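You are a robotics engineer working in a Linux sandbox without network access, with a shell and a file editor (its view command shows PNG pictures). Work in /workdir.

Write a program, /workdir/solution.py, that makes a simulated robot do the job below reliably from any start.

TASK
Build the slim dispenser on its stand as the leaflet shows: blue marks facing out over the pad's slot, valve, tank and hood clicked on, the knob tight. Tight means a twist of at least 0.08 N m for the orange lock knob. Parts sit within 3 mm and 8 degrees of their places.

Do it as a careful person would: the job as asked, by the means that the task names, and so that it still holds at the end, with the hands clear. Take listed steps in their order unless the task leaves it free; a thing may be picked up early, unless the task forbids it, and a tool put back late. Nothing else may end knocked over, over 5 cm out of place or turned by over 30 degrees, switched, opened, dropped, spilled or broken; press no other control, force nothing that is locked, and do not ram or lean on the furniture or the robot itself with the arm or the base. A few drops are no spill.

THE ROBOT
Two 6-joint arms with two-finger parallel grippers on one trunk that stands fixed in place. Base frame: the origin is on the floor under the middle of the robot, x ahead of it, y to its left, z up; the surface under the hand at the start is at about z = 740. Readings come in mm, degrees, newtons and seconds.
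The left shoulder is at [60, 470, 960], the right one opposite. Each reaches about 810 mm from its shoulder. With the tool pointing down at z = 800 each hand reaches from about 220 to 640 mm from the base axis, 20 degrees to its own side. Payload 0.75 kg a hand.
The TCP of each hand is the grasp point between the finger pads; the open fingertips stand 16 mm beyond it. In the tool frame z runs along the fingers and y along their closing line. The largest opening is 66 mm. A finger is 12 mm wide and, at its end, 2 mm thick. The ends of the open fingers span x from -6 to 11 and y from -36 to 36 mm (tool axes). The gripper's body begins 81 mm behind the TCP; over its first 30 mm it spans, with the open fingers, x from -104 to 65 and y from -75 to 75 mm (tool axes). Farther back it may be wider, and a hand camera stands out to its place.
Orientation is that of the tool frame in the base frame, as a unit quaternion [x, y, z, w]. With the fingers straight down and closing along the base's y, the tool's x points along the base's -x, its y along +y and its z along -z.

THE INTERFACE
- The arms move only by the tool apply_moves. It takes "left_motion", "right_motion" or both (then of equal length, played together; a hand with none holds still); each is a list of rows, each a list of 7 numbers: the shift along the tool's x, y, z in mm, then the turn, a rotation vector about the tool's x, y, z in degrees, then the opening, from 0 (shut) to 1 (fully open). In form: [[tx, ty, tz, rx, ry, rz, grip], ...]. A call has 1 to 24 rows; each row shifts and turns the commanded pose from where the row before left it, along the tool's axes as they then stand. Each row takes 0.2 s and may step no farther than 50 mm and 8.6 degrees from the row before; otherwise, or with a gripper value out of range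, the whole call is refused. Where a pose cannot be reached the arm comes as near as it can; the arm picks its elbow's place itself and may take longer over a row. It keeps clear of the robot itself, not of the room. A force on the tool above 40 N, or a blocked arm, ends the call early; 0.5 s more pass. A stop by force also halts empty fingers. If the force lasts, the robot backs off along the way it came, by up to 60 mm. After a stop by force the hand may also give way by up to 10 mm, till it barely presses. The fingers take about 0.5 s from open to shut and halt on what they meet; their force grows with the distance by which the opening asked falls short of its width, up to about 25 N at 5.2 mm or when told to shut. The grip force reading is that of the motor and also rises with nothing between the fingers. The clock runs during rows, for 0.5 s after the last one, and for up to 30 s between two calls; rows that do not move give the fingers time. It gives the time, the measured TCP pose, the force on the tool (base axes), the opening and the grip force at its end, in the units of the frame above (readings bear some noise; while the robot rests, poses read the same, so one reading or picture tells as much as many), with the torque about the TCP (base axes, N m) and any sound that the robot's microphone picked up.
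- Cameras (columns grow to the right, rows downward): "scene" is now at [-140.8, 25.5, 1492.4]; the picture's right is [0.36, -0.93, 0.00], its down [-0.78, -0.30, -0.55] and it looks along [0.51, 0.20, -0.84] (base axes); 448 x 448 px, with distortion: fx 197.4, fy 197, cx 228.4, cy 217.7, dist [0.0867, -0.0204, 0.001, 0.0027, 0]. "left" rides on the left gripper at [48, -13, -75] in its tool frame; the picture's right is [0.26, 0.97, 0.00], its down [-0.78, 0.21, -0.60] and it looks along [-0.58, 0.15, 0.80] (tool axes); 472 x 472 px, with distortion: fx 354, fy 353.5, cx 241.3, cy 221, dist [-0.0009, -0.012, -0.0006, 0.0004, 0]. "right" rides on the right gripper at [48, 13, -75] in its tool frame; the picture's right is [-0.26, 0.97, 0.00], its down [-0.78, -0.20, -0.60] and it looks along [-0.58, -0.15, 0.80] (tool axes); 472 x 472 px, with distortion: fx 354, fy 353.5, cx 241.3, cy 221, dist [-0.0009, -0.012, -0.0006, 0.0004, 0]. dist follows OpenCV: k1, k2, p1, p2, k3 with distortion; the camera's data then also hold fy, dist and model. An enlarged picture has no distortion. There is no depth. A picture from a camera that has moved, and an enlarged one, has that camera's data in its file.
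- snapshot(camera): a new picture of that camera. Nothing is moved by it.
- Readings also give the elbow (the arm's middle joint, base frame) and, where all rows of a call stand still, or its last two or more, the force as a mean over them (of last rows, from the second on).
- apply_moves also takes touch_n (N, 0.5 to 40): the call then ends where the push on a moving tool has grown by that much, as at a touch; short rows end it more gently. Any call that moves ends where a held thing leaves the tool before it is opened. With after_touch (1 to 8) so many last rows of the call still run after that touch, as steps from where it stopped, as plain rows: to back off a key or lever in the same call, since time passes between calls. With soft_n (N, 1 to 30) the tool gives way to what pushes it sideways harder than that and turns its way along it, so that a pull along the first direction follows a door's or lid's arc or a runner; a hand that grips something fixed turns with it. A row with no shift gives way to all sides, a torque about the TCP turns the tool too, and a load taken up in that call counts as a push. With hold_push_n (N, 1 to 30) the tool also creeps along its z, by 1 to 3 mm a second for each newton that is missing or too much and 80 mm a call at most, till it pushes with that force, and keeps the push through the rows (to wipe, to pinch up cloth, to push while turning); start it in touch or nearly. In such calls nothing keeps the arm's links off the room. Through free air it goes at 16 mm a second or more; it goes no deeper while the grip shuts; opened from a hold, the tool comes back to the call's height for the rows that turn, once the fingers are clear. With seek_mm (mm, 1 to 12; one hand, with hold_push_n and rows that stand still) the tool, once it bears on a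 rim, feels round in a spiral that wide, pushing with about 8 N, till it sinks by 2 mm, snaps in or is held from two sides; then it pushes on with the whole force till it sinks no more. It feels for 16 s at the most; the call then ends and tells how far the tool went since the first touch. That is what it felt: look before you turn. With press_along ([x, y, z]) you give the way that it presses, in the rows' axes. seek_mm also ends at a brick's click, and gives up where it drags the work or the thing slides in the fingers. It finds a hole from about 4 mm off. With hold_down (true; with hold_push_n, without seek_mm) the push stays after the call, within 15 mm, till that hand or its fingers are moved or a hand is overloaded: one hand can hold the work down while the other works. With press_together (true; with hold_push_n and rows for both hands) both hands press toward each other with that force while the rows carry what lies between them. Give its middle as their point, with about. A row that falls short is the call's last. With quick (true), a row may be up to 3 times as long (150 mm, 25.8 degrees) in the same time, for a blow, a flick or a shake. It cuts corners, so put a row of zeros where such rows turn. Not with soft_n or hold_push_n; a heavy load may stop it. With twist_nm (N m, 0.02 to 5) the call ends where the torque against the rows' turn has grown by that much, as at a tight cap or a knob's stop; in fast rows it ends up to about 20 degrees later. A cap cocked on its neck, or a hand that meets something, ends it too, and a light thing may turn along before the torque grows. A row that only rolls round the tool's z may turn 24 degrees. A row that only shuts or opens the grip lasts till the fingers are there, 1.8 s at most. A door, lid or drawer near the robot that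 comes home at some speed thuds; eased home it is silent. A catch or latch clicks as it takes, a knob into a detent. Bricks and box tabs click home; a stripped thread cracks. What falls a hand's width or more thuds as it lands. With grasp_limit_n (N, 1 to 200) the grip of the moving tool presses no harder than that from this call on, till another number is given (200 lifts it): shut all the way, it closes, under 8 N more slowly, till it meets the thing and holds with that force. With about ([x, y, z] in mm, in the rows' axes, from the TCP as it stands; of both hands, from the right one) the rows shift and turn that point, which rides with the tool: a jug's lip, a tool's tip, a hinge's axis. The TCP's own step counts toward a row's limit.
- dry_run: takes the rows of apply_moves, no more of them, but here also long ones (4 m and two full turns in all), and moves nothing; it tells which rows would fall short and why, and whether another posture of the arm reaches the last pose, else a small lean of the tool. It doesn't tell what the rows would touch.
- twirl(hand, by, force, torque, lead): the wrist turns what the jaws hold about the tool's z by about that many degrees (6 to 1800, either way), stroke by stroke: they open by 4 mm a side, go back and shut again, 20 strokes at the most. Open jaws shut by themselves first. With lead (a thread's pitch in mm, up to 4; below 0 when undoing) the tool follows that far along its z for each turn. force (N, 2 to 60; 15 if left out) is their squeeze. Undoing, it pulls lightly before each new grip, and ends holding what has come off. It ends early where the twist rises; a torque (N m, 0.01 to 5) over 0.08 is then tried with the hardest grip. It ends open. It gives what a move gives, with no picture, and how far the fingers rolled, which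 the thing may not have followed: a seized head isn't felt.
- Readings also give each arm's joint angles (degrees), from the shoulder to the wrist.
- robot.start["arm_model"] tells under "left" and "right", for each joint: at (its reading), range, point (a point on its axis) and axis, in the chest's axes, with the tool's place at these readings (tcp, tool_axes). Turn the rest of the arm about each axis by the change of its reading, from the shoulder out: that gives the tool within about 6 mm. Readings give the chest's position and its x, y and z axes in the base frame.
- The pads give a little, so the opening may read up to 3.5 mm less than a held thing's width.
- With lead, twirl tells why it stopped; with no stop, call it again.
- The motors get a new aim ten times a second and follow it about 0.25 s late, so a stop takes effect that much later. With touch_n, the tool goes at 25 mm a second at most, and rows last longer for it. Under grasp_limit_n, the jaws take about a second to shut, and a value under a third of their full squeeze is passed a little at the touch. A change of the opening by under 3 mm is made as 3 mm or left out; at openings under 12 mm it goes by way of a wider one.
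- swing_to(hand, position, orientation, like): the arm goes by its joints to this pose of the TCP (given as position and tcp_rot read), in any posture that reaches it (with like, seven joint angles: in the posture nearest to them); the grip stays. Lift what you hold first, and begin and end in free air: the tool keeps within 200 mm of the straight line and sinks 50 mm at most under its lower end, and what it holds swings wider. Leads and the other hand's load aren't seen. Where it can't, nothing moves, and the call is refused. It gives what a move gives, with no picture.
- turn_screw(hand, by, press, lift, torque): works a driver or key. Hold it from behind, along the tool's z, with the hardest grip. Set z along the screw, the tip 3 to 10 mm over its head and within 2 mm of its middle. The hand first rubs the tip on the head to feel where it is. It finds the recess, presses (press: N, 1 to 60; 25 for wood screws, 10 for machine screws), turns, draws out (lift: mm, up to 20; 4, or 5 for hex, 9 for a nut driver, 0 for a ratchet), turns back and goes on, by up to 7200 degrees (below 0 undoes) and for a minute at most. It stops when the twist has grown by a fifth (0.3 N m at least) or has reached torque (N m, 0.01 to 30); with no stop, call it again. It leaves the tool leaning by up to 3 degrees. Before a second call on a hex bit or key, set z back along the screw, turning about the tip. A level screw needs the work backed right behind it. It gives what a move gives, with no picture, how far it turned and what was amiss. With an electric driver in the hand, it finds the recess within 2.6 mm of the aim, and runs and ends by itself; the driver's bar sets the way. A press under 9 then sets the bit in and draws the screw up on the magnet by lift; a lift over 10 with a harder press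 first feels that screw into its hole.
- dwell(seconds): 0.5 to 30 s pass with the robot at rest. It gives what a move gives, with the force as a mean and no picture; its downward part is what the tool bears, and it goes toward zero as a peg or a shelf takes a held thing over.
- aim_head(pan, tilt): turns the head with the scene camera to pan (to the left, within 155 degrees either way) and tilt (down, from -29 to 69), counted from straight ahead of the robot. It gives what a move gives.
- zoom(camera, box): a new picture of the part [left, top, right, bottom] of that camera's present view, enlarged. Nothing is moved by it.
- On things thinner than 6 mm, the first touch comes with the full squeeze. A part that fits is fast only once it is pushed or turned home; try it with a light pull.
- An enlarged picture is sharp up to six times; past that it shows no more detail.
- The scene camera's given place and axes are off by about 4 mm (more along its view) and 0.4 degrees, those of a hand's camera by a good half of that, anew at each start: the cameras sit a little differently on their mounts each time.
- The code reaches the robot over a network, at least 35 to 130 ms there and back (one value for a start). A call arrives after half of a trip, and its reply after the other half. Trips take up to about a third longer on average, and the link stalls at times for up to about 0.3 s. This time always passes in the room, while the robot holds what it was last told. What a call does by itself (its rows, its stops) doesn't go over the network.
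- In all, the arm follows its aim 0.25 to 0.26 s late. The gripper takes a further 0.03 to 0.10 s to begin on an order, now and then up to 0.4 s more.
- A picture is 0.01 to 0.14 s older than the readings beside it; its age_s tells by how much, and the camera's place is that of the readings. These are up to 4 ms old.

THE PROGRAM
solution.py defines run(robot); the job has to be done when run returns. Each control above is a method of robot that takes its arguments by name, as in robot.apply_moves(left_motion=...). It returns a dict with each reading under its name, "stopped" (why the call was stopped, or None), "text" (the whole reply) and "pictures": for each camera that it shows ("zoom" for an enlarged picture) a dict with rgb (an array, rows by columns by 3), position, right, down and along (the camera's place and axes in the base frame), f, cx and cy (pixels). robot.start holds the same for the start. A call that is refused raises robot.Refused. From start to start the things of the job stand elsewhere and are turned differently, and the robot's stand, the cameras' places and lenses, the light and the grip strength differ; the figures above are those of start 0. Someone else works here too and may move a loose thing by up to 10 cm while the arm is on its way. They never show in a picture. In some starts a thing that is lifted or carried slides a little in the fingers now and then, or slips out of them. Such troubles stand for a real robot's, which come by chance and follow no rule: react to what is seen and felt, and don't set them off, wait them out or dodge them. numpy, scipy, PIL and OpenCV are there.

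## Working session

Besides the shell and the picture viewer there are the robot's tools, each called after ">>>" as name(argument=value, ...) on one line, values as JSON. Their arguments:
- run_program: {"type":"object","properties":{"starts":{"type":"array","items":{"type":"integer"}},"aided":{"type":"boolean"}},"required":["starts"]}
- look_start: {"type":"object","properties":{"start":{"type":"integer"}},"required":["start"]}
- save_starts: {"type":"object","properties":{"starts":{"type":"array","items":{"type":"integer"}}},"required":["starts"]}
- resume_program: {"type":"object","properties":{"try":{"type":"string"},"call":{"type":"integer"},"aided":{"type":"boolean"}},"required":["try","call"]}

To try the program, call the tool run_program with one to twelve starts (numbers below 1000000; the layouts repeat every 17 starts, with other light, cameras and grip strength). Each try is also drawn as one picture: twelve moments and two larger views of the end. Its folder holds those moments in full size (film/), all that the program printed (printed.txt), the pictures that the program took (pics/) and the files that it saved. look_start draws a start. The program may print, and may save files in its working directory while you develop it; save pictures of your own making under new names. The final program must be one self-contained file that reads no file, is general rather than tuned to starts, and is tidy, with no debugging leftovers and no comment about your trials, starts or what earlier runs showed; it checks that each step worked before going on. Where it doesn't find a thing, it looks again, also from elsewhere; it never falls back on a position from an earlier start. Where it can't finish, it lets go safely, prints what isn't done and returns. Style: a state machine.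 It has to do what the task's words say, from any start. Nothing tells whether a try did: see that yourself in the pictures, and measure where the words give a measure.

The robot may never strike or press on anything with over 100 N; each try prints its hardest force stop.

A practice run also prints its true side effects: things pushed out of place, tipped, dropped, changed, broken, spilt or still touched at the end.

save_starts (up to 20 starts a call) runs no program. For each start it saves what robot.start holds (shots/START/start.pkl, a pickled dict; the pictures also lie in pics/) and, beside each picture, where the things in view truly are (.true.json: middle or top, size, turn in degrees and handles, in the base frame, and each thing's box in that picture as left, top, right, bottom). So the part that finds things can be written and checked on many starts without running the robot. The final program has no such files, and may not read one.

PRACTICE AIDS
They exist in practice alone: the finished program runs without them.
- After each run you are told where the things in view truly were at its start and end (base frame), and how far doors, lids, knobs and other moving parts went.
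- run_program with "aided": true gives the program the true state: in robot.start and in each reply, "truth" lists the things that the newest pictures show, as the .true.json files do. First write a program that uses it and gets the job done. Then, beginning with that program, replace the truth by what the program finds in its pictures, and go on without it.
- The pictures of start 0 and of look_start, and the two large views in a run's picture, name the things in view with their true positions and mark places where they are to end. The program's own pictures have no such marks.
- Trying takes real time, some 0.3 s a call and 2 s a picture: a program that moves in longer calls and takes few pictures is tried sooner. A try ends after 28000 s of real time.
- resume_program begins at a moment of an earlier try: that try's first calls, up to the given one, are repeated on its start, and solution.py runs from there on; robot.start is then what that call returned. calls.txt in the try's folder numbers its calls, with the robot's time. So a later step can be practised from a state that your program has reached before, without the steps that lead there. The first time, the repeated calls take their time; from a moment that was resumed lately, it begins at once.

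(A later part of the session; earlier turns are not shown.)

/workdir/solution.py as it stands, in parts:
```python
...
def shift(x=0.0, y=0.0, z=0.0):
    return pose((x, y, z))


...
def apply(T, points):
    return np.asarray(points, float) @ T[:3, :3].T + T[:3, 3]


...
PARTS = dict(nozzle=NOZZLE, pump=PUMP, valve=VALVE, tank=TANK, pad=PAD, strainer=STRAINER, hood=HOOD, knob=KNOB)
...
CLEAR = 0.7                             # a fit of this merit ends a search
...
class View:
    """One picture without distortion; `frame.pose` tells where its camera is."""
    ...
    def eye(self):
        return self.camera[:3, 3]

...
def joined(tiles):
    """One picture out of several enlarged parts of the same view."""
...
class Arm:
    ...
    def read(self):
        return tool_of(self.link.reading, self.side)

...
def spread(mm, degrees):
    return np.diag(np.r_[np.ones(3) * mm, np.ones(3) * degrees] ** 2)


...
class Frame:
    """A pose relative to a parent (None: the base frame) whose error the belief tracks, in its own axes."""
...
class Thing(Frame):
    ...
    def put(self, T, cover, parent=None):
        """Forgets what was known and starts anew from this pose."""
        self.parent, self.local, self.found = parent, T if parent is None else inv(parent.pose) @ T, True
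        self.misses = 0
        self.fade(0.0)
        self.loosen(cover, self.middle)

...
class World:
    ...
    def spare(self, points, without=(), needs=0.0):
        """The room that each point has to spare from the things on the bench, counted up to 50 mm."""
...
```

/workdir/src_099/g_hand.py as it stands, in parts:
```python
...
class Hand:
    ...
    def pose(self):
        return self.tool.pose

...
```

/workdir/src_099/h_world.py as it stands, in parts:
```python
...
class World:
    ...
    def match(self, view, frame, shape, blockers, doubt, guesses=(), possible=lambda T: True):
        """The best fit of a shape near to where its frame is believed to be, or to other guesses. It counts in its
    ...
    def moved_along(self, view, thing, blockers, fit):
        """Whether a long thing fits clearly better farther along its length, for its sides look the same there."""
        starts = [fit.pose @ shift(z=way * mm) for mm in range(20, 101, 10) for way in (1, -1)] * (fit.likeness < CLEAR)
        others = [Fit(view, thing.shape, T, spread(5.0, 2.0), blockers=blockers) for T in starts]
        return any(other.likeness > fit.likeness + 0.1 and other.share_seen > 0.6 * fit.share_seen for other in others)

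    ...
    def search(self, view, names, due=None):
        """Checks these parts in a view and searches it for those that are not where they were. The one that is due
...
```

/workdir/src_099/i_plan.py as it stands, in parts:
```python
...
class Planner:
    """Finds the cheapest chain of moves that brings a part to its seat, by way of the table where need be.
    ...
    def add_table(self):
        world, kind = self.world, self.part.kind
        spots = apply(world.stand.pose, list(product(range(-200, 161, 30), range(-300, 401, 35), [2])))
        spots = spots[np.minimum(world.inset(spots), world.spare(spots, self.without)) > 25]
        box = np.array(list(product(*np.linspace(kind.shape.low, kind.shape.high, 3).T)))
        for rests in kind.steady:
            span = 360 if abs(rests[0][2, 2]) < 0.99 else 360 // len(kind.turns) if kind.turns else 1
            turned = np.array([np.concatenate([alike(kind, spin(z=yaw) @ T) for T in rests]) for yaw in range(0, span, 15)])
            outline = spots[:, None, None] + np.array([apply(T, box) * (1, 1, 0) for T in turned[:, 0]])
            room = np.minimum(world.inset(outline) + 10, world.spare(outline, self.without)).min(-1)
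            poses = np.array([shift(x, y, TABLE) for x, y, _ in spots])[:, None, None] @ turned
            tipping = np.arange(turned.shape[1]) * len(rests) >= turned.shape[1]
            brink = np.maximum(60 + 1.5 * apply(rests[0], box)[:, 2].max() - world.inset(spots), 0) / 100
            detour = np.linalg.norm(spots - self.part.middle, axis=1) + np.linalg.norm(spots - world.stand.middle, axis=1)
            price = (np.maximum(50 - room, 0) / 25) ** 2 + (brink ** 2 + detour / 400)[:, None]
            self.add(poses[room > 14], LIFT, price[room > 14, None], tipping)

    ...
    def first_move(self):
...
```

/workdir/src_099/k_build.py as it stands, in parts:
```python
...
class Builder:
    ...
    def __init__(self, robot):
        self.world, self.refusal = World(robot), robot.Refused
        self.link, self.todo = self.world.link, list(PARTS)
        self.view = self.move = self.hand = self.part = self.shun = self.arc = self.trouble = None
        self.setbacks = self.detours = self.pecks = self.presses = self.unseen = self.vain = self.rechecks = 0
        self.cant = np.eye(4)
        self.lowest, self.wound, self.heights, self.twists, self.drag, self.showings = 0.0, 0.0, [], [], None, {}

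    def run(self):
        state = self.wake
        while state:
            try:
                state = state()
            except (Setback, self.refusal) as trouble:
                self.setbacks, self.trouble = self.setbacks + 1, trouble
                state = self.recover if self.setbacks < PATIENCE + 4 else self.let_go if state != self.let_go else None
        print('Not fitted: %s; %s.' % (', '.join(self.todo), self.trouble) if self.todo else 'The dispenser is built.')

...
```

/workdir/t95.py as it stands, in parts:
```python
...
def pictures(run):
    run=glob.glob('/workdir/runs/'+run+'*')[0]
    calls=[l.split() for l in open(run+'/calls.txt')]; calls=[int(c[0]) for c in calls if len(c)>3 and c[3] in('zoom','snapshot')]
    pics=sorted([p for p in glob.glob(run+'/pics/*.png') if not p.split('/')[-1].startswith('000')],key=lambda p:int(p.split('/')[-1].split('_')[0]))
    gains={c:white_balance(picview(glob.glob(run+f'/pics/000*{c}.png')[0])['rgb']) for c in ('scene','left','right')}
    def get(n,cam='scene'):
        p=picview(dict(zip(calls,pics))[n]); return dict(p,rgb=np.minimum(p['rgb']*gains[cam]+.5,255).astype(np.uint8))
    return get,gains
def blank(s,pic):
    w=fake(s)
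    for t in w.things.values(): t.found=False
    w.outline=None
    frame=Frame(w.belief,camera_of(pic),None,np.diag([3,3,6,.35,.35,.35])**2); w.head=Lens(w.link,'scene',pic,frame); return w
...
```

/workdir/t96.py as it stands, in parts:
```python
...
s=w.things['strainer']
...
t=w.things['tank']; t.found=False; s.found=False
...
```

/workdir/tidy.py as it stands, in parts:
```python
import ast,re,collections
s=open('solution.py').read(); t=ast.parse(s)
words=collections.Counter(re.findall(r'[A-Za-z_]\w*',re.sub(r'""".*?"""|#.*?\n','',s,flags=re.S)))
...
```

```bash
cd /workdir && python - <<'E'
f='src/i_plan.py'; s=open(f).read()
old="        box = np.array(list(product(*np.linspace(kind.shape.low, kind.shape.high, 3).T)))\n"
new=("        sides = [np.linspace(a, b, max(3, int((b - a) / 25) + 1)) for a, b in zip(kind.shape.low, kind.shape.high)]\n"
     "        box = np.array(list(product(*sides)))       # so close that no small part fits between the points\n")
assert s.count(old)==1; open(f,'w').write(s.replace(old,new))
E
cat src/*.py > solution.py; python tidy.py; grep -n "linspace" src/*.py | cut -c1-170; grep -n "def load" -A5 src/g_hand.py; grep -n "self.surface" src/*.py | cut -c1-200; head -12 t6.py | cut -c1-160
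cat >> t96.py <<'E'
import time
print('sides' in open('solution.py').read(), 'sides' in Planner.add_table.__code__.co_varnames)
t.put(t.pose@np.eye(4),spread(1,1)); t.put(shift(60,210)@t.pose,spread(1,1))
t0=time.time(); p=Planner(w,t); p.add_table(); print('places',p.places.max(),'time',round(time.time()-t0,1))
rows=p.rows[p.places>1]; pts=apply(np.eye(4),t.kind.surface)
worst=min(w.spare(apply(T,pts),[t]).min() for T in rows[::3]); print('least true room',round(worst,1))
m=Planner(w,t,shun=w.stand.middle).first_move(); print(m and (round(m.cost,1),m.seats,m.goal[:3,3].round()))
E
timeout 250 python t96.py | tail -4
```

```text
once: []
lines 2750 longest [132, 132, 132, 132, 132] over 140: 0
2162         print('Not fitted: %s; %s.' % (', '.join(self.todo), self.trouble) if self.todo else 'The dispenser is built.')
src/a_geom.py:126:    arc = np.radians(np.linspace(0, 90, 6))
src/a_geom.py:242:        axes = [np.linspace(-h, h, int(2 * h / spacing) + 2) for h in self.half]
src/e_arm.py:139:        grid = np.array(list(product(np.linspace(-1, 1, 13), repeat=3)))
src/e_arm.py:161:        probe = [self.chain.tool(q_from + s * (q_to - q_from)) for s in np.linspace(0, 1, 9)]
src/e_arm.py:164:        return list(np.linspace(q_from, q_to, n + 1)[1:])
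src/g_hand.py:74:        centres = np.r_[np.linspace(shoulder, elbow, 6), np.linspace(elbow, wrist, 7)[1:], gripper]
src/g_hand.py:95:        return np.concatenate([(points - TIP) @ turn([0, share * swing, 0]).T + TIP for share in np.linspace(0, 1, 5)])
src/h_world.py:356:            shares = np.linspace(0, 1, 2 * len(hand.arm.sweep(a, b, 50.0)) + 1)[1:]
src/i_plan.py:133:        sides = [np.linspace(a, b, max(3, int((b - a) / 25) + 1)) for a, b in zip(kind.shape.low, kind.shape.high)]
85:    def load(self):
86-        """Points all over the held part, in the tool's frame. One that is not seen where it was may have swung down
87-        about the fingertips, as far as to hang from them."""
88-        if not self.held:
89-            return np.zeros((0, 3))
90-        points = apply(self.held.local, self.held.kind.surface)
src/b_things.py:23:        self.surface = np.concatenate([solid.surface(8.0) for solid in solids])
exec(open('t4.py').read().split('for s in map')[0])
def fake(s):
    w=World(FR(R[17+s%17])); tr=truth(s)
    for h in w.hands: h.arm.solved=(w.link.reading,h.home)
    for k,T in tr.items(): w.things[k].put(T,spread(1,1))
    w.things['neighbour'].put(w.stand.pose,spread(0,0),w.stand)
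    x,y=w.stand.pose[:2,3]; w.outline=np.float32([(x-230,y-345),(x+330,y-345),(x+330,y+800),(x-230,y+800)])
    return w
def wl(T): return round(angle(T[:3,2],-UP)*(1 if T[2,0]<.01 else -1))
def show(pl,m):
    if m is None: return 'NONE'
    c,st=pl.solved()
True True
places 3745 time 2.5
least true room 7.6
(np.float32(11.2), np.False_, array([-50., 260.,  -0.]))
```

```bash
cd /workdir && cp solution.py solution_100.py && rm -rf src_100 && cp -r src src_100
```

```text
(no output)
```

>>> run_program(starts=[228,229,230,231,232,233,234,235,236,237,238,239])

```text
start 228: the program ran to its end; ended at 973 s after 747 calls; force stops 0; side effects: none; picture: runs/100_start228/film.png
truly, at the start (base frame, mm): white nozzle middle [455.0, -85.0, 760.0], turned 122.0 degrees; blue pump middle [375.0, -50.0, 784.0], turned -90.0 degrees; grey push pad middle [485.0, -5.0, 775.0], turned -90.0 degrees; yellow strainer middle [508.0, 449.0, 758.0], turned -174.0 degrees; red valve middle [375.0, -100.0, 776.0], turned -90.0 degrees; dispenser tank body middle [367.0, 116.0, 768.0], turned -81.0 degrees; tank hood middle [349.0, 324.0, 757.0], turned -92.0 degrees; orange lock knob middle [290.0, 260.0, 747.0], turned -54.0 degrees; dispenser leaflet middle [657.0, 170.0, 873.0], turned -92.0 degrees; blue cartridge middle [450.0, 620.0, 772.0], turned -90.0 degrees
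truly, at the end (base frame, mm): grey push pad middle [429.0, 140.0, 807.0], turned -91.0 degrees; dispenser tank body middle [470.0, 140.0, 852.0], turned -91.0 degrees; tank hood middle [470.0, 140.0, 935.0], turned 89.0 degrees; orange lock knob middle [470.0, 140.0, 950.0], turned 95.0 degrees; blue cartridge middle [450.0, 620.0, 772.0], turned -90.0 degrees; chrome push cap middle [490.0, 790.0, 861.0], turned -90.0 degrees
truly, parts that move: light switch rocker turns from -7 (shut) to 7 (open) degrees: 7 at the start, 7 to 7 on the way, 7 at the end
The dispenser is built.

start 229: the program ran to its end; ended at 1086 s after 798 calls; force stops 0; side effects: none; picture: runs/100_start229/film.png
truly, at the start (base frame, mm): white nozzle middle [282.0, -152.0, 760.0], turned -146.0 degrees; blue pump middle [325.0, -100.0, 784.0], turned -90.0 degrees; grey push pad middle [435.0, -55.0, 775.0], turned -90.0 degrees; yellow strainer middle [302.0, 195.0, 758.0], turned 159.0 degrees; red valve middle [325.0, -150.0, 776.0], turned -90.0 degrees; dispenser tank body middle [292.0, 76.0, 768.0], turned -15.0 degrees; tank hood middle [461.0, 192.0, 757.0], turned -180.0 degrees; orange lock knob middle [400.0, 227.0, 747.0], turned -161.0 degrees; dispenser leaflet middle [628.0, 104.0, 873.0], turned -88.0 degrees
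truly, at the end (base frame, mm): grey push pad middle [379.0, 90.0, 807.0], turned -90.0 degrees; dispenser tank body middle [420.0, 90.0, 852.0], turned -91.0 degrees; tank hood middle [420.0, 90.0, 935.0], turned -91.0 degrees; orange lock knob middle [420.0, 90.0, 950.0], turned -19.0 degrees; blue cartridge middle [400.0, 570.0, 772.0], turned -90.0 degrees; chrome push cap middle [440.0, 740.0, 861.0], turned -90.0 degrees
truly, parts that move: light switch rocker turns from -7 (shut) to 7 (open) degrees: 7 at the start, 7 to 7 on the way, 7 at the end
The dispenser is built.

start 230: the program crashed; ended at 30 s after 21 calls; force stops 0; side effects: none; picture: runs/100_start230/film.png
truly, at the start (base frame, mm): white nozzle middle [439.0, -43.0, 760.0], turned -172.0 degrees; blue pump middle [375.0, -150.0, 784.0], turned -90.0 degrees; grey push pad middle [485.0, -105.0, 775.0], turned -90.0 degrees; yellow strainer middle [313.0, -133.0, 758.0], turned -160.0 degrees; red valve middle [375.0, -200.0, 776.0], turned -90.0 degrees; dispenser tank body middle [320.0, 21.0, 768.0], turned -67.0 degrees; tank hood middle [427.0, 175.0, 757.0], turned 107.0 degrees; orange lock knob middle [347.0, 181.0, 747.0], turned 20.0 degrees; dispenser leaflet middle [654.0, -47.0, 873.0], turned -88.0 degrees; blue cartridge middle [450.0, 520.0, 772.0], turned -90.0 degrees
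truly, at the end (base frame, mm): white nozzle middle [439.0, -43.0, 760.0], turned -172.0 degrees; blue pump middle [375.0, -150.0, 784.0], turned -90.0 degrees; grey push pad middle [485.0, -105.0, 775.0], turned -90.0 degrees; yellow strainer middle [313.0, -133.0, 758.0], turned -160.0 degrees; red valve middle [375.0, -200.0, 776.0], turned -90.0 degrees; dispenser tank body middle [320.0, 21.0, 768.0], turned -67.0 degrees; tank hood middle [427.0, 175.0, 757.0], turned 107.0 degrees; orange lock knob middle [347.0, 181.0, 747.0], turned 20.0 degrees; dispenser leaflet middle [654.0, -47.0, 873.0], turned -88.0 degrees
Traceback (most recent call last):
  File "solution.py", line 2750, in run
    Builder(robot).run()
    ~~~~~~~~~~~~~~~~~~^^
  File "solution.py", line 2158, in run
    state = state()
  File "solution.py", line 2282, in approach
    self.confirm(self.near(self.part, 50))
    ~~~~~~~~~~~~^^^^^^^^^^^^^^^^^^^^^^^^^^
  File "solution.py", line 2272, in confirm
    part.found = bool(world.look(hand.lens, [part, *others], part.corners)
                      ~~~~~~~~~~^^^^^^^^^^^^^^^^^^^^^^^^^^^^^^^^^^^^^^^^^^
  File "solution.py", line 1554, in look
    seen = {thing: self.observe(view, thing) for thing in sorted(things, key=shown.get, reverse=True)}
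                   ~~~~~~~~~~~~^^^^^^^^^^^^^
  File "solution.py", line 1502, in observe
    if thing.kind is TANK and abs(thing.pose[2, 2]) < 0.3 and self.moved_along(view, thing, blockers, fit):
                                                              ~~~~~~~~~~~~~~~~^^^^^^^^^^^^^^^^^^^^^^^^^^^^
  File "solution.py", line 1511, in moved_along
    starts = [fit.pose @ shift(z=way * mm) for mm in range(20, 101, 10) for way in (1, -1)] * (fit.likeness < CLEAR)
             ~~~~~~~~~~~~~~~~~~~~~~~~~~~~~~~~~~~~~~~~~~~~~~~~~~~~~~~~~~~~~~~~~~~~~~~~~~~~~~~^~~~~~~~~~~~~~~~~~~~~~~~
TypeError: can't multiply sequence by non-int of type 'numpy.bool'

start 231: the program ran to its end; ended at 1177 s after 853 calls; force stops 0; side effects: none; picture: runs/100_start231/film.png
truly, at the start (base frame, mm): white nozzle middle [342.0, -18.0, 749.0], turned -72.0 degrees; blue pump middle [325.0, -200.0, 784.0], turned -90.0 degrees; grey push pad middle [435.0, -155.0, 775.0], turned -90.0 degrees; yellow strainer middle [303.0, -2.0, 758.0], turned -166.0 degrees; red valve middle [325.0, -250.0, 776.0], turned -90.0 degrees; dispenser tank body middle [429.0, 86.0, 768.0], turned 3.0 degrees; tank hood middle [327.0, 317.0, 757.0], turned -164.0 degrees; orange lock knob middle [320.0, 105.0, 747.0], turned 150.0 degrees; dispenser leaflet middle [621.0, -13.0, 873.0], turned -90.0 degrees
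truly, at the end (base frame, mm): white nozzle middle [421.0, -10.0, 782.0], turned 101.0 degrees; grey push pad middle [378.0, -10.0, 807.0], turned -90.0 degrees; dispenser tank body middle [420.0, -10.0, 852.0], turned -91.0 degrees; tank hood middle [420.0, -10.0, 935.0], turned 90.0 degrees; orange lock knob middle [420.0, -10.0, 950.0], turned -105.0 degrees; chrome push cap middle [440.0, 640.0, 861.0], turned -90.0 degrees; blue cartridge middle [400.0, 470.0, 772.0], turned -90.0 degrees; push tap leaflet middle [639.0, 640.0, 873.0], turned -90.0 degrees
truly, parts that move: light switch rocker turns from -7 (shut) to 7 (open) degrees: 7 at the start, 7 to 7 on the way, 7 at the end
The dispenser is built.

start 232: the program ran to its end; ended at 1293 s after 940 calls; force stops 0; side effects: none; picture: runs/100_start232/film.png
truly, at the start (base frame, mm): white nozzle middle [545.0, -143.0, 760.0], turned 88.0 degrees; blue pump middle [375.0, -250.0, 784.0], turned -90.0 degrees; grey push pad middle [485.0, -205.0, 775.0], turned -90.0 degrees; yellow strainer middle [405.0, -155.0, 758.0], turned -65.0 degrees; red valve middle [375.0, -300.0, 776.0], turned -90.0 degrees; dispenser tank body middle [341.0, 50.0, 768.0], turned -78.0 degrees; tank hood middle [573.0, 224.0, 757.0], turned 52.0 degrees; orange lock knob middle [477.0, 91.0, 747.0], turned -106.0 degrees; dispenser leaflet middle [689.0, -60.0, 873.0], turned -90.0 degrees
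truly, at the end (base frame, mm): grey push pad middle [429.0, -60.0, 807.0], turned -91.0 degrees; yellow strainer middle [470.0, -60.0, 919.0], turned -112.0 degrees; dispenser tank body middle [470.0, -60.0, 852.0], turned -91.0 degrees; tank hood middle [470.0, -60.0, 935.0], turned 89.0 degrees; orange lock knob middle [470.0, -60.0, 950.0], turned 162.0 degrees; chrome push cap middle [490.0, 590.0, 861.0], turned -90.0 degrees; blue cartridge middle [450.0, 420.0, 772.0], turned -90.0 degrees
truly, parts that move: light switch rocker turns from -7 (shut) to 7 (open) degrees: 7 at the start, 7 to 7 on the way, 7 at the end
The dispenser is built.

start 233: the program ran to its end; ended at 1204 s after 886 calls; force stops 0; side effects: none; picture: runs/100_start233/film.png
truly, at the start (base frame, mm): white nozzle middle [385.0, 29.0, 760.0], turned -54.0 degrees; blue pump middle [375.0, -100.0, 784.0], turned -90.0 degrees; grey push pad middle [485.0, -55.0, 775.0], turned -90.0 degrees; yellow strainer middle [293.0, 82.0, 758.0], turned -106.0 degrees; red valve middle [375.0, -150.0, 776.0], turned -90.0 degrees; dispenser tank body middle [467.0, 187.0, 768.0], turned 12.0 degrees; tank hood middle [325.0, 230.0, 757.0], turned -51.0 degrees; orange lock knob middle [448.0, 282.0, 747.0], turned -150.0 degrees; dispenser leaflet middle [695.0, 79.0, 873.0], turned -89.0 degrees; blue cartridge middle [450.0, 570.0, 772.0], turned -90.0 degrees
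truly, at the end (base frame, mm): white nozzle middle [470.0, 91.0, 782.0], turned -58.0 degrees; grey push pad middle [428.0, 90.0, 807.0], turned -91.0 degrees; dispenser tank body middle [470.0, 90.0, 852.0], turned -91.0 degrees; tank hood middle [470.0, 90.0, 935.0], turned -91.0 degrees; orange lock knob middle [470.0, 90.0, 950.0], turned -28.0 degrees; blue cartridge middle [450.0, 570.0, 772.0], turned -90.0 degrees; chrome push cap middle [490.0, 740.0, 861.0], turned -90.0 degrees
truly, parts that move: light switch rocker turns from -7 (shut) to 7 (open) degrees: 7 at the start, 7 to 7 on the way, 7 at the end
The dispenser is built.

start 234: the program ran to its end; ended at 1054 s after 807 calls; force stops 0; side effects: none; picture: runs/100_start234/film.png
truly, at the start (base frame, mm): white nozzle middle [401.0, 98.0, 760.0], turned 37.0 degrees; blue pump middle [375.0, -250.0, 784.0], turned -90.0 degrees; grey push pad middle [485.0, -205.0, 775.0], turned -90.0 degrees; yellow strainer middle [327.0, 112.0, 758.0], turned 143.0 degrees; red valve middle [375.0, -300.0, 776.0], turned -90.0 degrees; dispenser tank body middle [509.0, 171.0, 768.0], turned -54.0 degrees; tank hood middle [324.0, 209.0, 757.0], turned 133.0 degrees; orange lock knob middle [496.0, 45.0, 747.0], turned 81.0 degrees; blue cartridge middle [450.0, 420.0, 772.0], turned -90.0 degrees; dispenser leaflet middle [689.0, -60.0, 873.0], turned -90.0 degrees
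truly, at the end (base frame, mm): white nozzle middle [470.0, -60.0, 782.0], turned -49.0 degrees; grey push pad middle [429.0, -60.0, 807.0], turned -90.0 degrees; dispenser tank body middle [470.0, -60.0, 852.0], turned -91.0 degrees; tank hood middle [470.0, -60.0, 935.0], turned 89.0 degrees; orange lock knob middle [470.0, -60.0, 950.0], turned 132.0 degrees; chrome push cap middle [490.0, 590.0, 861.0], turned -90.0 degrees; blue cartridge middle [450.0, 420.0, 772.0], turned -90.0 degrees
truly, parts that move: light switch rocker turns from -7 (shut) to 7 (open) degrees: 7 at the start, 7 to 7 on the way, 7 at the end
The dispenser is built.

start 235: the program ran to its end; ended at 1060 s after 787 calls; force stops 0; side effects: none; picture: runs/100_start235/film.png
truly, at the start (base frame, mm): white nozzle middle [383.0, 86.0, 760.0], turned -67.0 degrees; blue pump middle [375.0, -150.0, 784.0], turned -90.0 degrees; grey push pad middle [485.0, -105.0, 775.0], turned -90.0 degrees; yellow strainer middle [376.0, 188.0, 758.0], turned 66.0 degrees; red valve middle [375.0, -200.0, 776.0], turned -90.0 degrees; dispenser tank body middle [501.0, 142.0, 768.0], turned 159.0 degrees; tank hood middle [426.0, 355.0, 757.0], turned 118.0 degrees; orange lock knob middle [480.0, 260.0, 747.0], turned 73.0 degrees; dispenser leaflet middle [689.0, 40.0, 873.0], turned -90.0 degrees
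truly, at the end (base frame, mm): white nozzle middle [470.0, 40.0, 782.0], turned -143.0 degrees; grey push pad middle [429.0, 40.0, 807.0], turned -90.0 degrees; yellow strainer middle [470.0, 40.0, 919.0], turned -31.0 degrees; dispenser tank body middle [470.0, 40.0, 852.0], turned -91.0 degrees; tank hood middle [470.0, 40.0, 935.0], turned -90.0 degrees; orange lock knob middle [470.0, 40.0, 950.0], turned 136.0 degrees; blue cartridge middle [450.0, 520.0, 772.0], turned -90.0 degrees; chrome push cap middle [490.0, 690.0, 861.0], turned -90.0 degrees
truly, parts that move: light switch rocker turns from -7 (shut) to 7 (open) degrees: 7 at the start, 7 to 7 on the way, 7 at the end
The dispenser is built.

start 236: the program ran to its end; ended at 1149 s after 825 calls; force stops 0; side effects: none; picture: runs/100_start236/film.png
truly, at the start (base frame, mm): white nozzle middle [420.0, -96.0, 760.0], turned 105.0 degrees; blue pump middle [375.0, -150.0, 784.0], turned -90.0 degrees; grey push pad middle [485.0, -105.0, 775.0], turned -90.0 degrees; yellow strainer middle [370.0, 196.0, 758.0], turned -91.0 degrees; red valve middle [375.0, -200.0, 776.0], turned -90.0 degrees; dispenser tank body middle [332.0, 41.0, 768.0], turned 60.0 degrees; tank hood middle [663.0, 275.0, 757.0], turned 18.0 degrees; orange lock knob middle [453.0, 245.0, 747.0], turned -69.0 degrees
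truly, at the end (base frame, mm): white nozzle middle [470.0, 40.0, 782.0], turned 170.0 degrees; grey push pad middle [429.0, 40.0, 807.0], turned -90.0 degrees; yellow strainer middle [469.0, 40.0, 919.0], turned -150.0 degrees; dispenser tank body middle [470.0, 40.0, 852.0], turned -91.0 degrees; tank hood middle [470.0, 40.0, 935.0], turned 90.0 degrees; orange lock knob middle [470.0, 40.0, 950.0], turned 51.0 degrees; blue cartridge middle [450.0, 520.0, 772.0], turned -90.0 degrees; chrome push cap middle [490.0, 690.0, 861.0], turned -90.0 degrees
truly, parts that move: light switch rocker turns from -7 (shut) to 7 (open) degrees: 7 at the start, 7 to 7 on the way, 7 at the end
The dispenser is built.

start 237: the program ran to its end; ended at 1086 s after 785 calls; force stops 0; side effects: none; picture: runs/100_start237/film.png
truly, at the start (base frame, mm): white nozzle middle [315.0, -231.0, 760.0], turned -178.0 degrees; blue pump middle [375.0, -150.0, 784.0], turned -90.0 degrees; grey push pad middle [485.0, -105.0, 775.0], turned -90.0 degrees; yellow strainer middle [386.0, 269.0, 758.0], turned 108.0 degrees; red valve middle [375.0, -200.0, 776.0], turned -90.0 degrees; dispenser tank body middle [341.0, 92.0, 768.0], turned -71.0 degrees; tank hood middle [587.0, 337.0, 757.0], turned 4.0 degrees; orange lock knob middle [448.0, 133.0, 747.0], turned 141.0 degrees; dispenser leaflet middle [659.0, 33.0, 873.0], turned -98.0 degrees
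truly, at the end (base frame, mm): blue pump middle [470.0, 41.0, 812.0], turned -176.0 degrees; grey push pad middle [428.0, 40.0, 807.0], turned -91.0 degrees; yellow strainer middle [471.0, 40.0, 919.0], turned -151.0 degrees; dispenser tank body middle [470.0, 40.0, 852.0], turned -91.0 degrees; tank hood middle [470.0, 40.0, 935.0], turned 90.0 degrees; orange lock knob middle [470.0, 40.0, 950.0], turned -132.0 degrees; blue cartridge middle [450.0, 520.0, 772.0], turned -90.0 degrees
truly, parts that move: light switch rocker turns from -7 (shut) to 7 (open) degrees: 7 at the start, 7 to 7 on the way, 7 at the end
The dispenser is built.

start 238: the program ran to its end; ended at 1084 s after 788 calls; force stops 0; side effects: none; picture: runs/100_start238/film.png
truly, at the start (base frame, mm): white nozzle middle [514.0, 60.0, 760.0], turned 84.0 degrees; blue pump middle [325.0, -100.0, 784.0], turned -90.0 degrees; grey push pad middle [435.0, -55.0, 775.0], turned -90.0 degrees; yellow strainer middle [294.0, 137.0, 758.0], turned -11.0 degrees; red valve middle [325.0, -150.0, 776.0], turned -90.0 degrees; dispenser tank body middle [354.0, 383.0, 768.0], turned -151.0 degrees; tank hood middle [438.0, 263.0, 757.0], turned 47.0 degrees; orange lock knob middle [500.0, 157.0, 747.0], turned 177.0 degrees; dispenser leaflet middle [639.0, 90.0, 873.0], turned -90.0 degrees
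truly, at the end (base frame, mm): white nozzle middle [420.0, 91.0, 782.0], turned 30.0 degrees; grey push pad middle [379.0, 90.0, 807.0], turned -91.0 degrees; yellow strainer middle [419.0, 90.0, 919.0], turned -146.0 degrees; dispenser tank body middle [420.0, 90.0, 852.0], turned -91.0 degrees; tank hood middle [420.0, 90.0, 935.0], turned -91.0 degrees; orange lock knob middle [420.0, 90.0, 950.0], turned -166.0 degrees; blue cartridge middle [400.0, 570.0, 772.0], turned -90.0 degrees; chrome push cap middle [440.0, 740.0, 861.0], turned -90.0 degrees
truly, parts that move: light switch rocker turns from -7 (shut) to 7 (open) degrees: 7 at the start, 7 to 7 on the way, 7 at the end
The dispenser is built.

start 239: the program ran to its end; ended at 1156 s after 837 calls; force stops 0; side effects: none; picture: runs/100_start239/film.png
truly, at the start (base frame, mm): white nozzle middle [345.0, -232.0, 760.0], turned 177.0 degrees; blue pump middle [425.0, -200.0, 784.0], turned -90.0 degrees; grey push pad middle [535.0, -155.0, 775.0], turned -90.0 degrees; yellow strainer middle [549.0, -77.0, 758.0], turned -44.0 degrees; red valve middle [425.0, -250.0, 776.0], turned -90.0 degrees; dispenser tank body middle [422.0, 249.0, 768.0], turned 97.0 degrees; tank hood middle [537.0, 294.0, 757.0], turned 67.0 degrees; orange lock knob middle [393.0, 126.0, 747.0], turned -116.0 degrees; dispenser leaflet middle [695.0, 61.0, 873.0], turned -88.0 degrees
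truly, at the end (base frame, mm): grey push pad middle [478.0, -10.0, 807.0], turned -89.0 degrees; yellow strainer middle [519.0, -10.0, 919.0], turned -65.0 degrees; dispenser tank body middle [520.0, -10.0, 852.0], turned -91.0 degrees; tank hood middle [520.0, -10.0, 935.0], turned 89.0 degrees; orange lock knob middle [520.0, -10.0, 950.0], turned -25.0 degrees; chrome push cap middle [540.0, 640.0, 861.0], turned -90.0 degrees; blue cartridge middle [500.0, 470.0, 772.0], turned -90.0 degrees
truly, parts that move: light switch rocker turns from -7 (shut) to 7 (open) degrees: 7 at the start, 7 to 7 on the way, 7 at the end
The dispenser is built.
```

```bash
cd /workdir && python - <<'E'
import ast
src=open('solution.py').read(); lines=src.split('\n')
def seq(n): return isinstance(n,(ast.List,ast.Tuple,ast.ListComp)) or (isinstance(n,ast.Constant) and isinstance(n.value,str)) or (isinstance(n,ast.Call) and isinstance(n.func,ast.Name) and n.func.id in('list','sorted','tuple'))
def cond(n): return isinstance(n,(ast.Compare,ast.BoolOp)) or (isinstance(n,ast.UnaryOp) and isinstance(n.op,ast.Not))
for n in ast.walk(ast.parse(src)):
    if isinstance(n,ast.BinOp) and isinstance(n.op,ast.Mult):
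        if isinstance(n.left,(ast.List,ast.ListComp)) or (seq(n.left)): print('SEQ',n.lineno,ast.unparse(n.left)[:50],' * ',ast.unparse(n.right)[:80])
        elif cond(n.right) or cond(n.left): print('cond',n.lineno,ast.unparse(n)[:120])
    if isinstance(n,ast.Subscript):
        for m in ast.walk(n.slice):
            if cond(m) and (seq(n.value) or isinstance(n.slice,ast.Slice) or isinstance(n.value,ast.Attribute) and n.value.attr=='hands'): print('IDX',n.lineno,ast.unparse(n)[:120]); break
    if isinstance(n,ast.Compare) and any(isinstance(o,(ast.Is,ast.IsNot)) for o in n.ops) and any(isinstance(c,ast.Constant) and isinstance(c.value,bool) for c in n.comparators): print('IS',n.lineno,ast.unparse(n)[:120])
    if isinstance(n,ast.Call) and isinstance(n.func,ast.Name) and n.func.id=='range' and any(cond(m) for a in n.args for m in ast.walk(a)): print('RANGE',n.lineno,ast.unparse(n)[:120])
    if isinstance(n,ast.BinOp) and isinstance(n.op,ast.Sub) and cond(n.left) and cond(n.right): print('SUB',n.lineno,ast.unparse(n)[:120])
E
sed -n '/    def observe/,/    def check_way/p' src/h_world.py; grep -n "\.found = \|found, " src/*.py | cut -c1-170; grep -n "likeness" src/c_vision.py | cut -c1-170
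```

```text
cond 458 pixels.sum(1) * (np.ptp(pixels, axis=1) < 0.33 * pixels.max(1)) * (pixels.max(1) < 250)
cond 458 pixels.sum(1) * (np.ptp(pixels, axis=1) < 0.33 * pixels.max(1))
SEQ 688 (2 * reach + 1,)  *  2
IDX 1427 self.hands[hand is self.hands[0]]
SEQ 1511 [fit.pose @ shift(z=way * mm) for mm in range(20,   *  fit.likeness < CLEAR
IS 2290 self.world.look(hand.lens, [part]) is False
SEQ 152 [paint]  *  face.size
SEQ 153 [k == 2 and np.ptp(rings[1], axis=0).max() < 0.1]  *  face.size
SEQ 2214 ['pad']  *  int(self.leans(pad) or self.world.astray(pad) > 2)
SEQ 2214 ['knob']  *  not self.latched()
SEQ 2224 [due.middle * (1, 1, 0) + UP * TABLE]  *  due is self.part
IDX 2227 world.hands[int(place[1] < 0)]
IS 2325 self.world.look(hand.lens, [part]) is not False
cond 2449 3 * (name == 'hood')
cond 2538 10 * (part.pose[2, 2] > 0.9)
SEQ 1124 [[-1.0, 0, 0, 3.3, 0, 0]]  *  2
IS 1556 seen.get(self.stand) is False
IS 1715 self.observe(view, part) is not False
SEQ 1717 [(self.stand, part.kind.seat)]  *  part is due
cond 1949 grip.leeway * (self.places[row] > 1)
SEQ 2226 [apply(world.seat(due), due.shape.middle)]  *  world.stand.found
cond 2419 9 * square * (part.kind in (TANK, HOOD))
IS 2438 seen[-1] is False
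cond 2584 5 * (T[2, 0] < -0.1)
SEQ 713 (2 * int(sigma) + 3,)  *  2
SEQ 2429 [world.things['tank']]  *  part.kind is PAD
cond 1831 SPARE_LEANS * (kind is not TANK)
    def observe(self, view, thing):
        """Measures a thing in a view. True where it shows, False where it is missing, None where one can't tell."""
        blockers = self.blockers(view.frame, [thing])
        trace = Trace(view, thing.shape, thing.pose, blockers)
        enough = 0.04 if self.doubt(thing, view.frame) < 2.5 else 0.15
        if trace.share_seen < enough or len(trace.points) < 18:
            return None
        fit = self.match(view, thing, thing.shape, blockers, spread(0.5, 0.5))
        holder = next((hand for hand in self.hands if hand.held is thing and hand.camera is view.frame), None)
        if holder and (thing.holds or fit.likeness < max(FOUND, thing.scores.get(view.frame, 0) - 0.1)):
            fit = self.rematch(view, holder, blockers, fit)
        thing.scores[view.frame] = fit.likeness
        if fit.likeness < (FOUND if thing.name in MISTAKABLE else SEEN) or fit.share_seen < 0.8 * enough:
            missing = trace.share_seen > 0.5 or (holder is not None and fit.likeness < 0.35)
            thing.misses += missing
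            return False if missing else None
        if thing.kind is TANK and abs(thing.pose[2, 2]) < 0.3 and self.moved_along(view, thing, blockers, fit):
            return False
        thing.misses = 0
        self.belief.absorb(thing, view, thing.shape, fit)
        self.check_way(view, thing, blockers, fit)
        return True

    def moved_along(self, view, thing, blockers, fit):
        """Whether a long thing fits clearly better farther along its length, for its sides look the same there."""
        starts = [fit.pose @ shift(z=way * mm) for mm in range(20, 101, 10) for way in (1, -1)] * (fit.likeness < CLEAR)
        others = [Fit(view, thing.shape, T, spread(5.0, 2.0), blockers=blockers) for T in starts]
        return any(other.likeness > fit.likeness + 0.1 and other.share_seen > 0.6 * fit.share_seen for other in others)

    def check_way(self, view, thing, blockers, fit):
src/f_belief.py:128:        self.name, self.kind, self.shape, self.found = name, kind, kind.shape, False
src/f_belief.py:145:        self.parent, self.local, self.found = parent, T if parent is None else inv(parent.pose) @ T, True
src/f_belief.py:153:        self.found = False
src/h_world.py:196:        """How far places lie inside the stand's work place or, till the stand is found, inside the bench as it shows."""
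src/h_world.py:304:            part.found = False
src/h_world.py:312:            part.found = part.found and self.observe(view, part) is not False
src/k_build.py:66:            due.found, self.vain = False, 0
src/k_build.py:79:                part.found = seen or part.scores[self.view.frame] >= 0.6 * first
src/k_build.py:135:            part.found = False
src/k_build.py:153:        part.found = bool(world.look(hand.lens, [part, *others], part.corners)
src/k_build.py:175:        part.found, self.setbacks = False, self.setbacks + 1
src/k_build.py:452:        self.part.found = any(self.watch()) and self.offset()[1] > -4
221:        self.pose, self.score, self.likeness, self.share_seen = T, 0.0, 0.0, 0.0
247:        self.likeness = self.edges * min(1.0, self.paint + 0.4)
```

```bash
cd /workdir && python - <<'E'
def sub(f,old,new):
    s=open(f).read(); assert s.count(old)==1,(f,old); open(f,'w').write(s.replace(old,new))
sub('src/h_world.py',"""        starts = [fit.pose @ shift(z=way * mm) for mm in range(20, 101, 10) for way in (1, -1)] * (fit.likeness < CLEAR)
""","""        if fit.likeness >= CLEAR:
            return False
        starts = [fit.pose @ shift(z=way * mm) for mm in range(20, 101, 10) for way in (1, -1)]
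""")
sub('src/k_build.py',"""        self.world, self.refusal = World(robot), robot.Refused
""","""        self.world = World(robot)
""")
sub('src/k_build.py',"""            except (Setback, self.refusal) as trouble:
""","""            except Exception as trouble:        # a setback, a refused call or any other fault: the hands must end safe
""")
E
cat src/*.py > solution.py; python -m py_compile solution.py; python tidy.py; grep -n "refusal\|Refused" solution.py; diff solution_100.py solution.py
cat > t97.py <<'E'
exec(open('t95.py').read().split("if __name__")[0])
get,g=pictures('100_start230')
first=joined([get(n) for n in range(13,19)]); w=blank(9,first); v=View(first,w.head.frame); w.search(v,list(PARTS))
t=w.things['tank']; hv=View(get(21,'left')); hv.frame=Frame(w.belief,hv.camera,None,spread(4,2))
fit=w.match(hv,t,t.shape,[],spread(.5,.5))
for like in (np.float64(0.5),np.float64(0.9),0.5):
    fit.likeness=like; print(type(like).__name__,like,w.moved_along(hv,t,[],fit))
E
timeout 120 python t97.py | tail -3; cp solution.py solution_101.py; rm -rf src_101; cp -r src src_101
```

```text
once: []
lines 2752 longest [132, 132, 132, 132, 132] over 140: 0
2164         print('Not fitted: %s; %s.' % (', '.join(self.todo), self.trouble) if self.todo else 'The dispenser is built.')
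1511c1511,1513
<         starts = [fit.pose @ shift(z=way * mm) for mm in range(20, 101, 10) for way in (1, -1)] * (fit.likeness < CLEAR)
---
>         if fit.likeness >= CLEAR:
>             return False
>         starts = [fit.pose @ shift(z=way * mm) for mm in range(20, 101, 10) for way in (1, -1)]
2147c2149
<         self.world, self.refusal = World(robot), robot.Refused
---
>         self.world = World(robot)
2159c2161
<             except (Setback, self.refusal) as trouble:
---
>             except Exception as trouble:        # a setback, a refused call or any other fault: the hands must end safe
float64 0.5 False
float64 0.9 False
float 0.5 False
```

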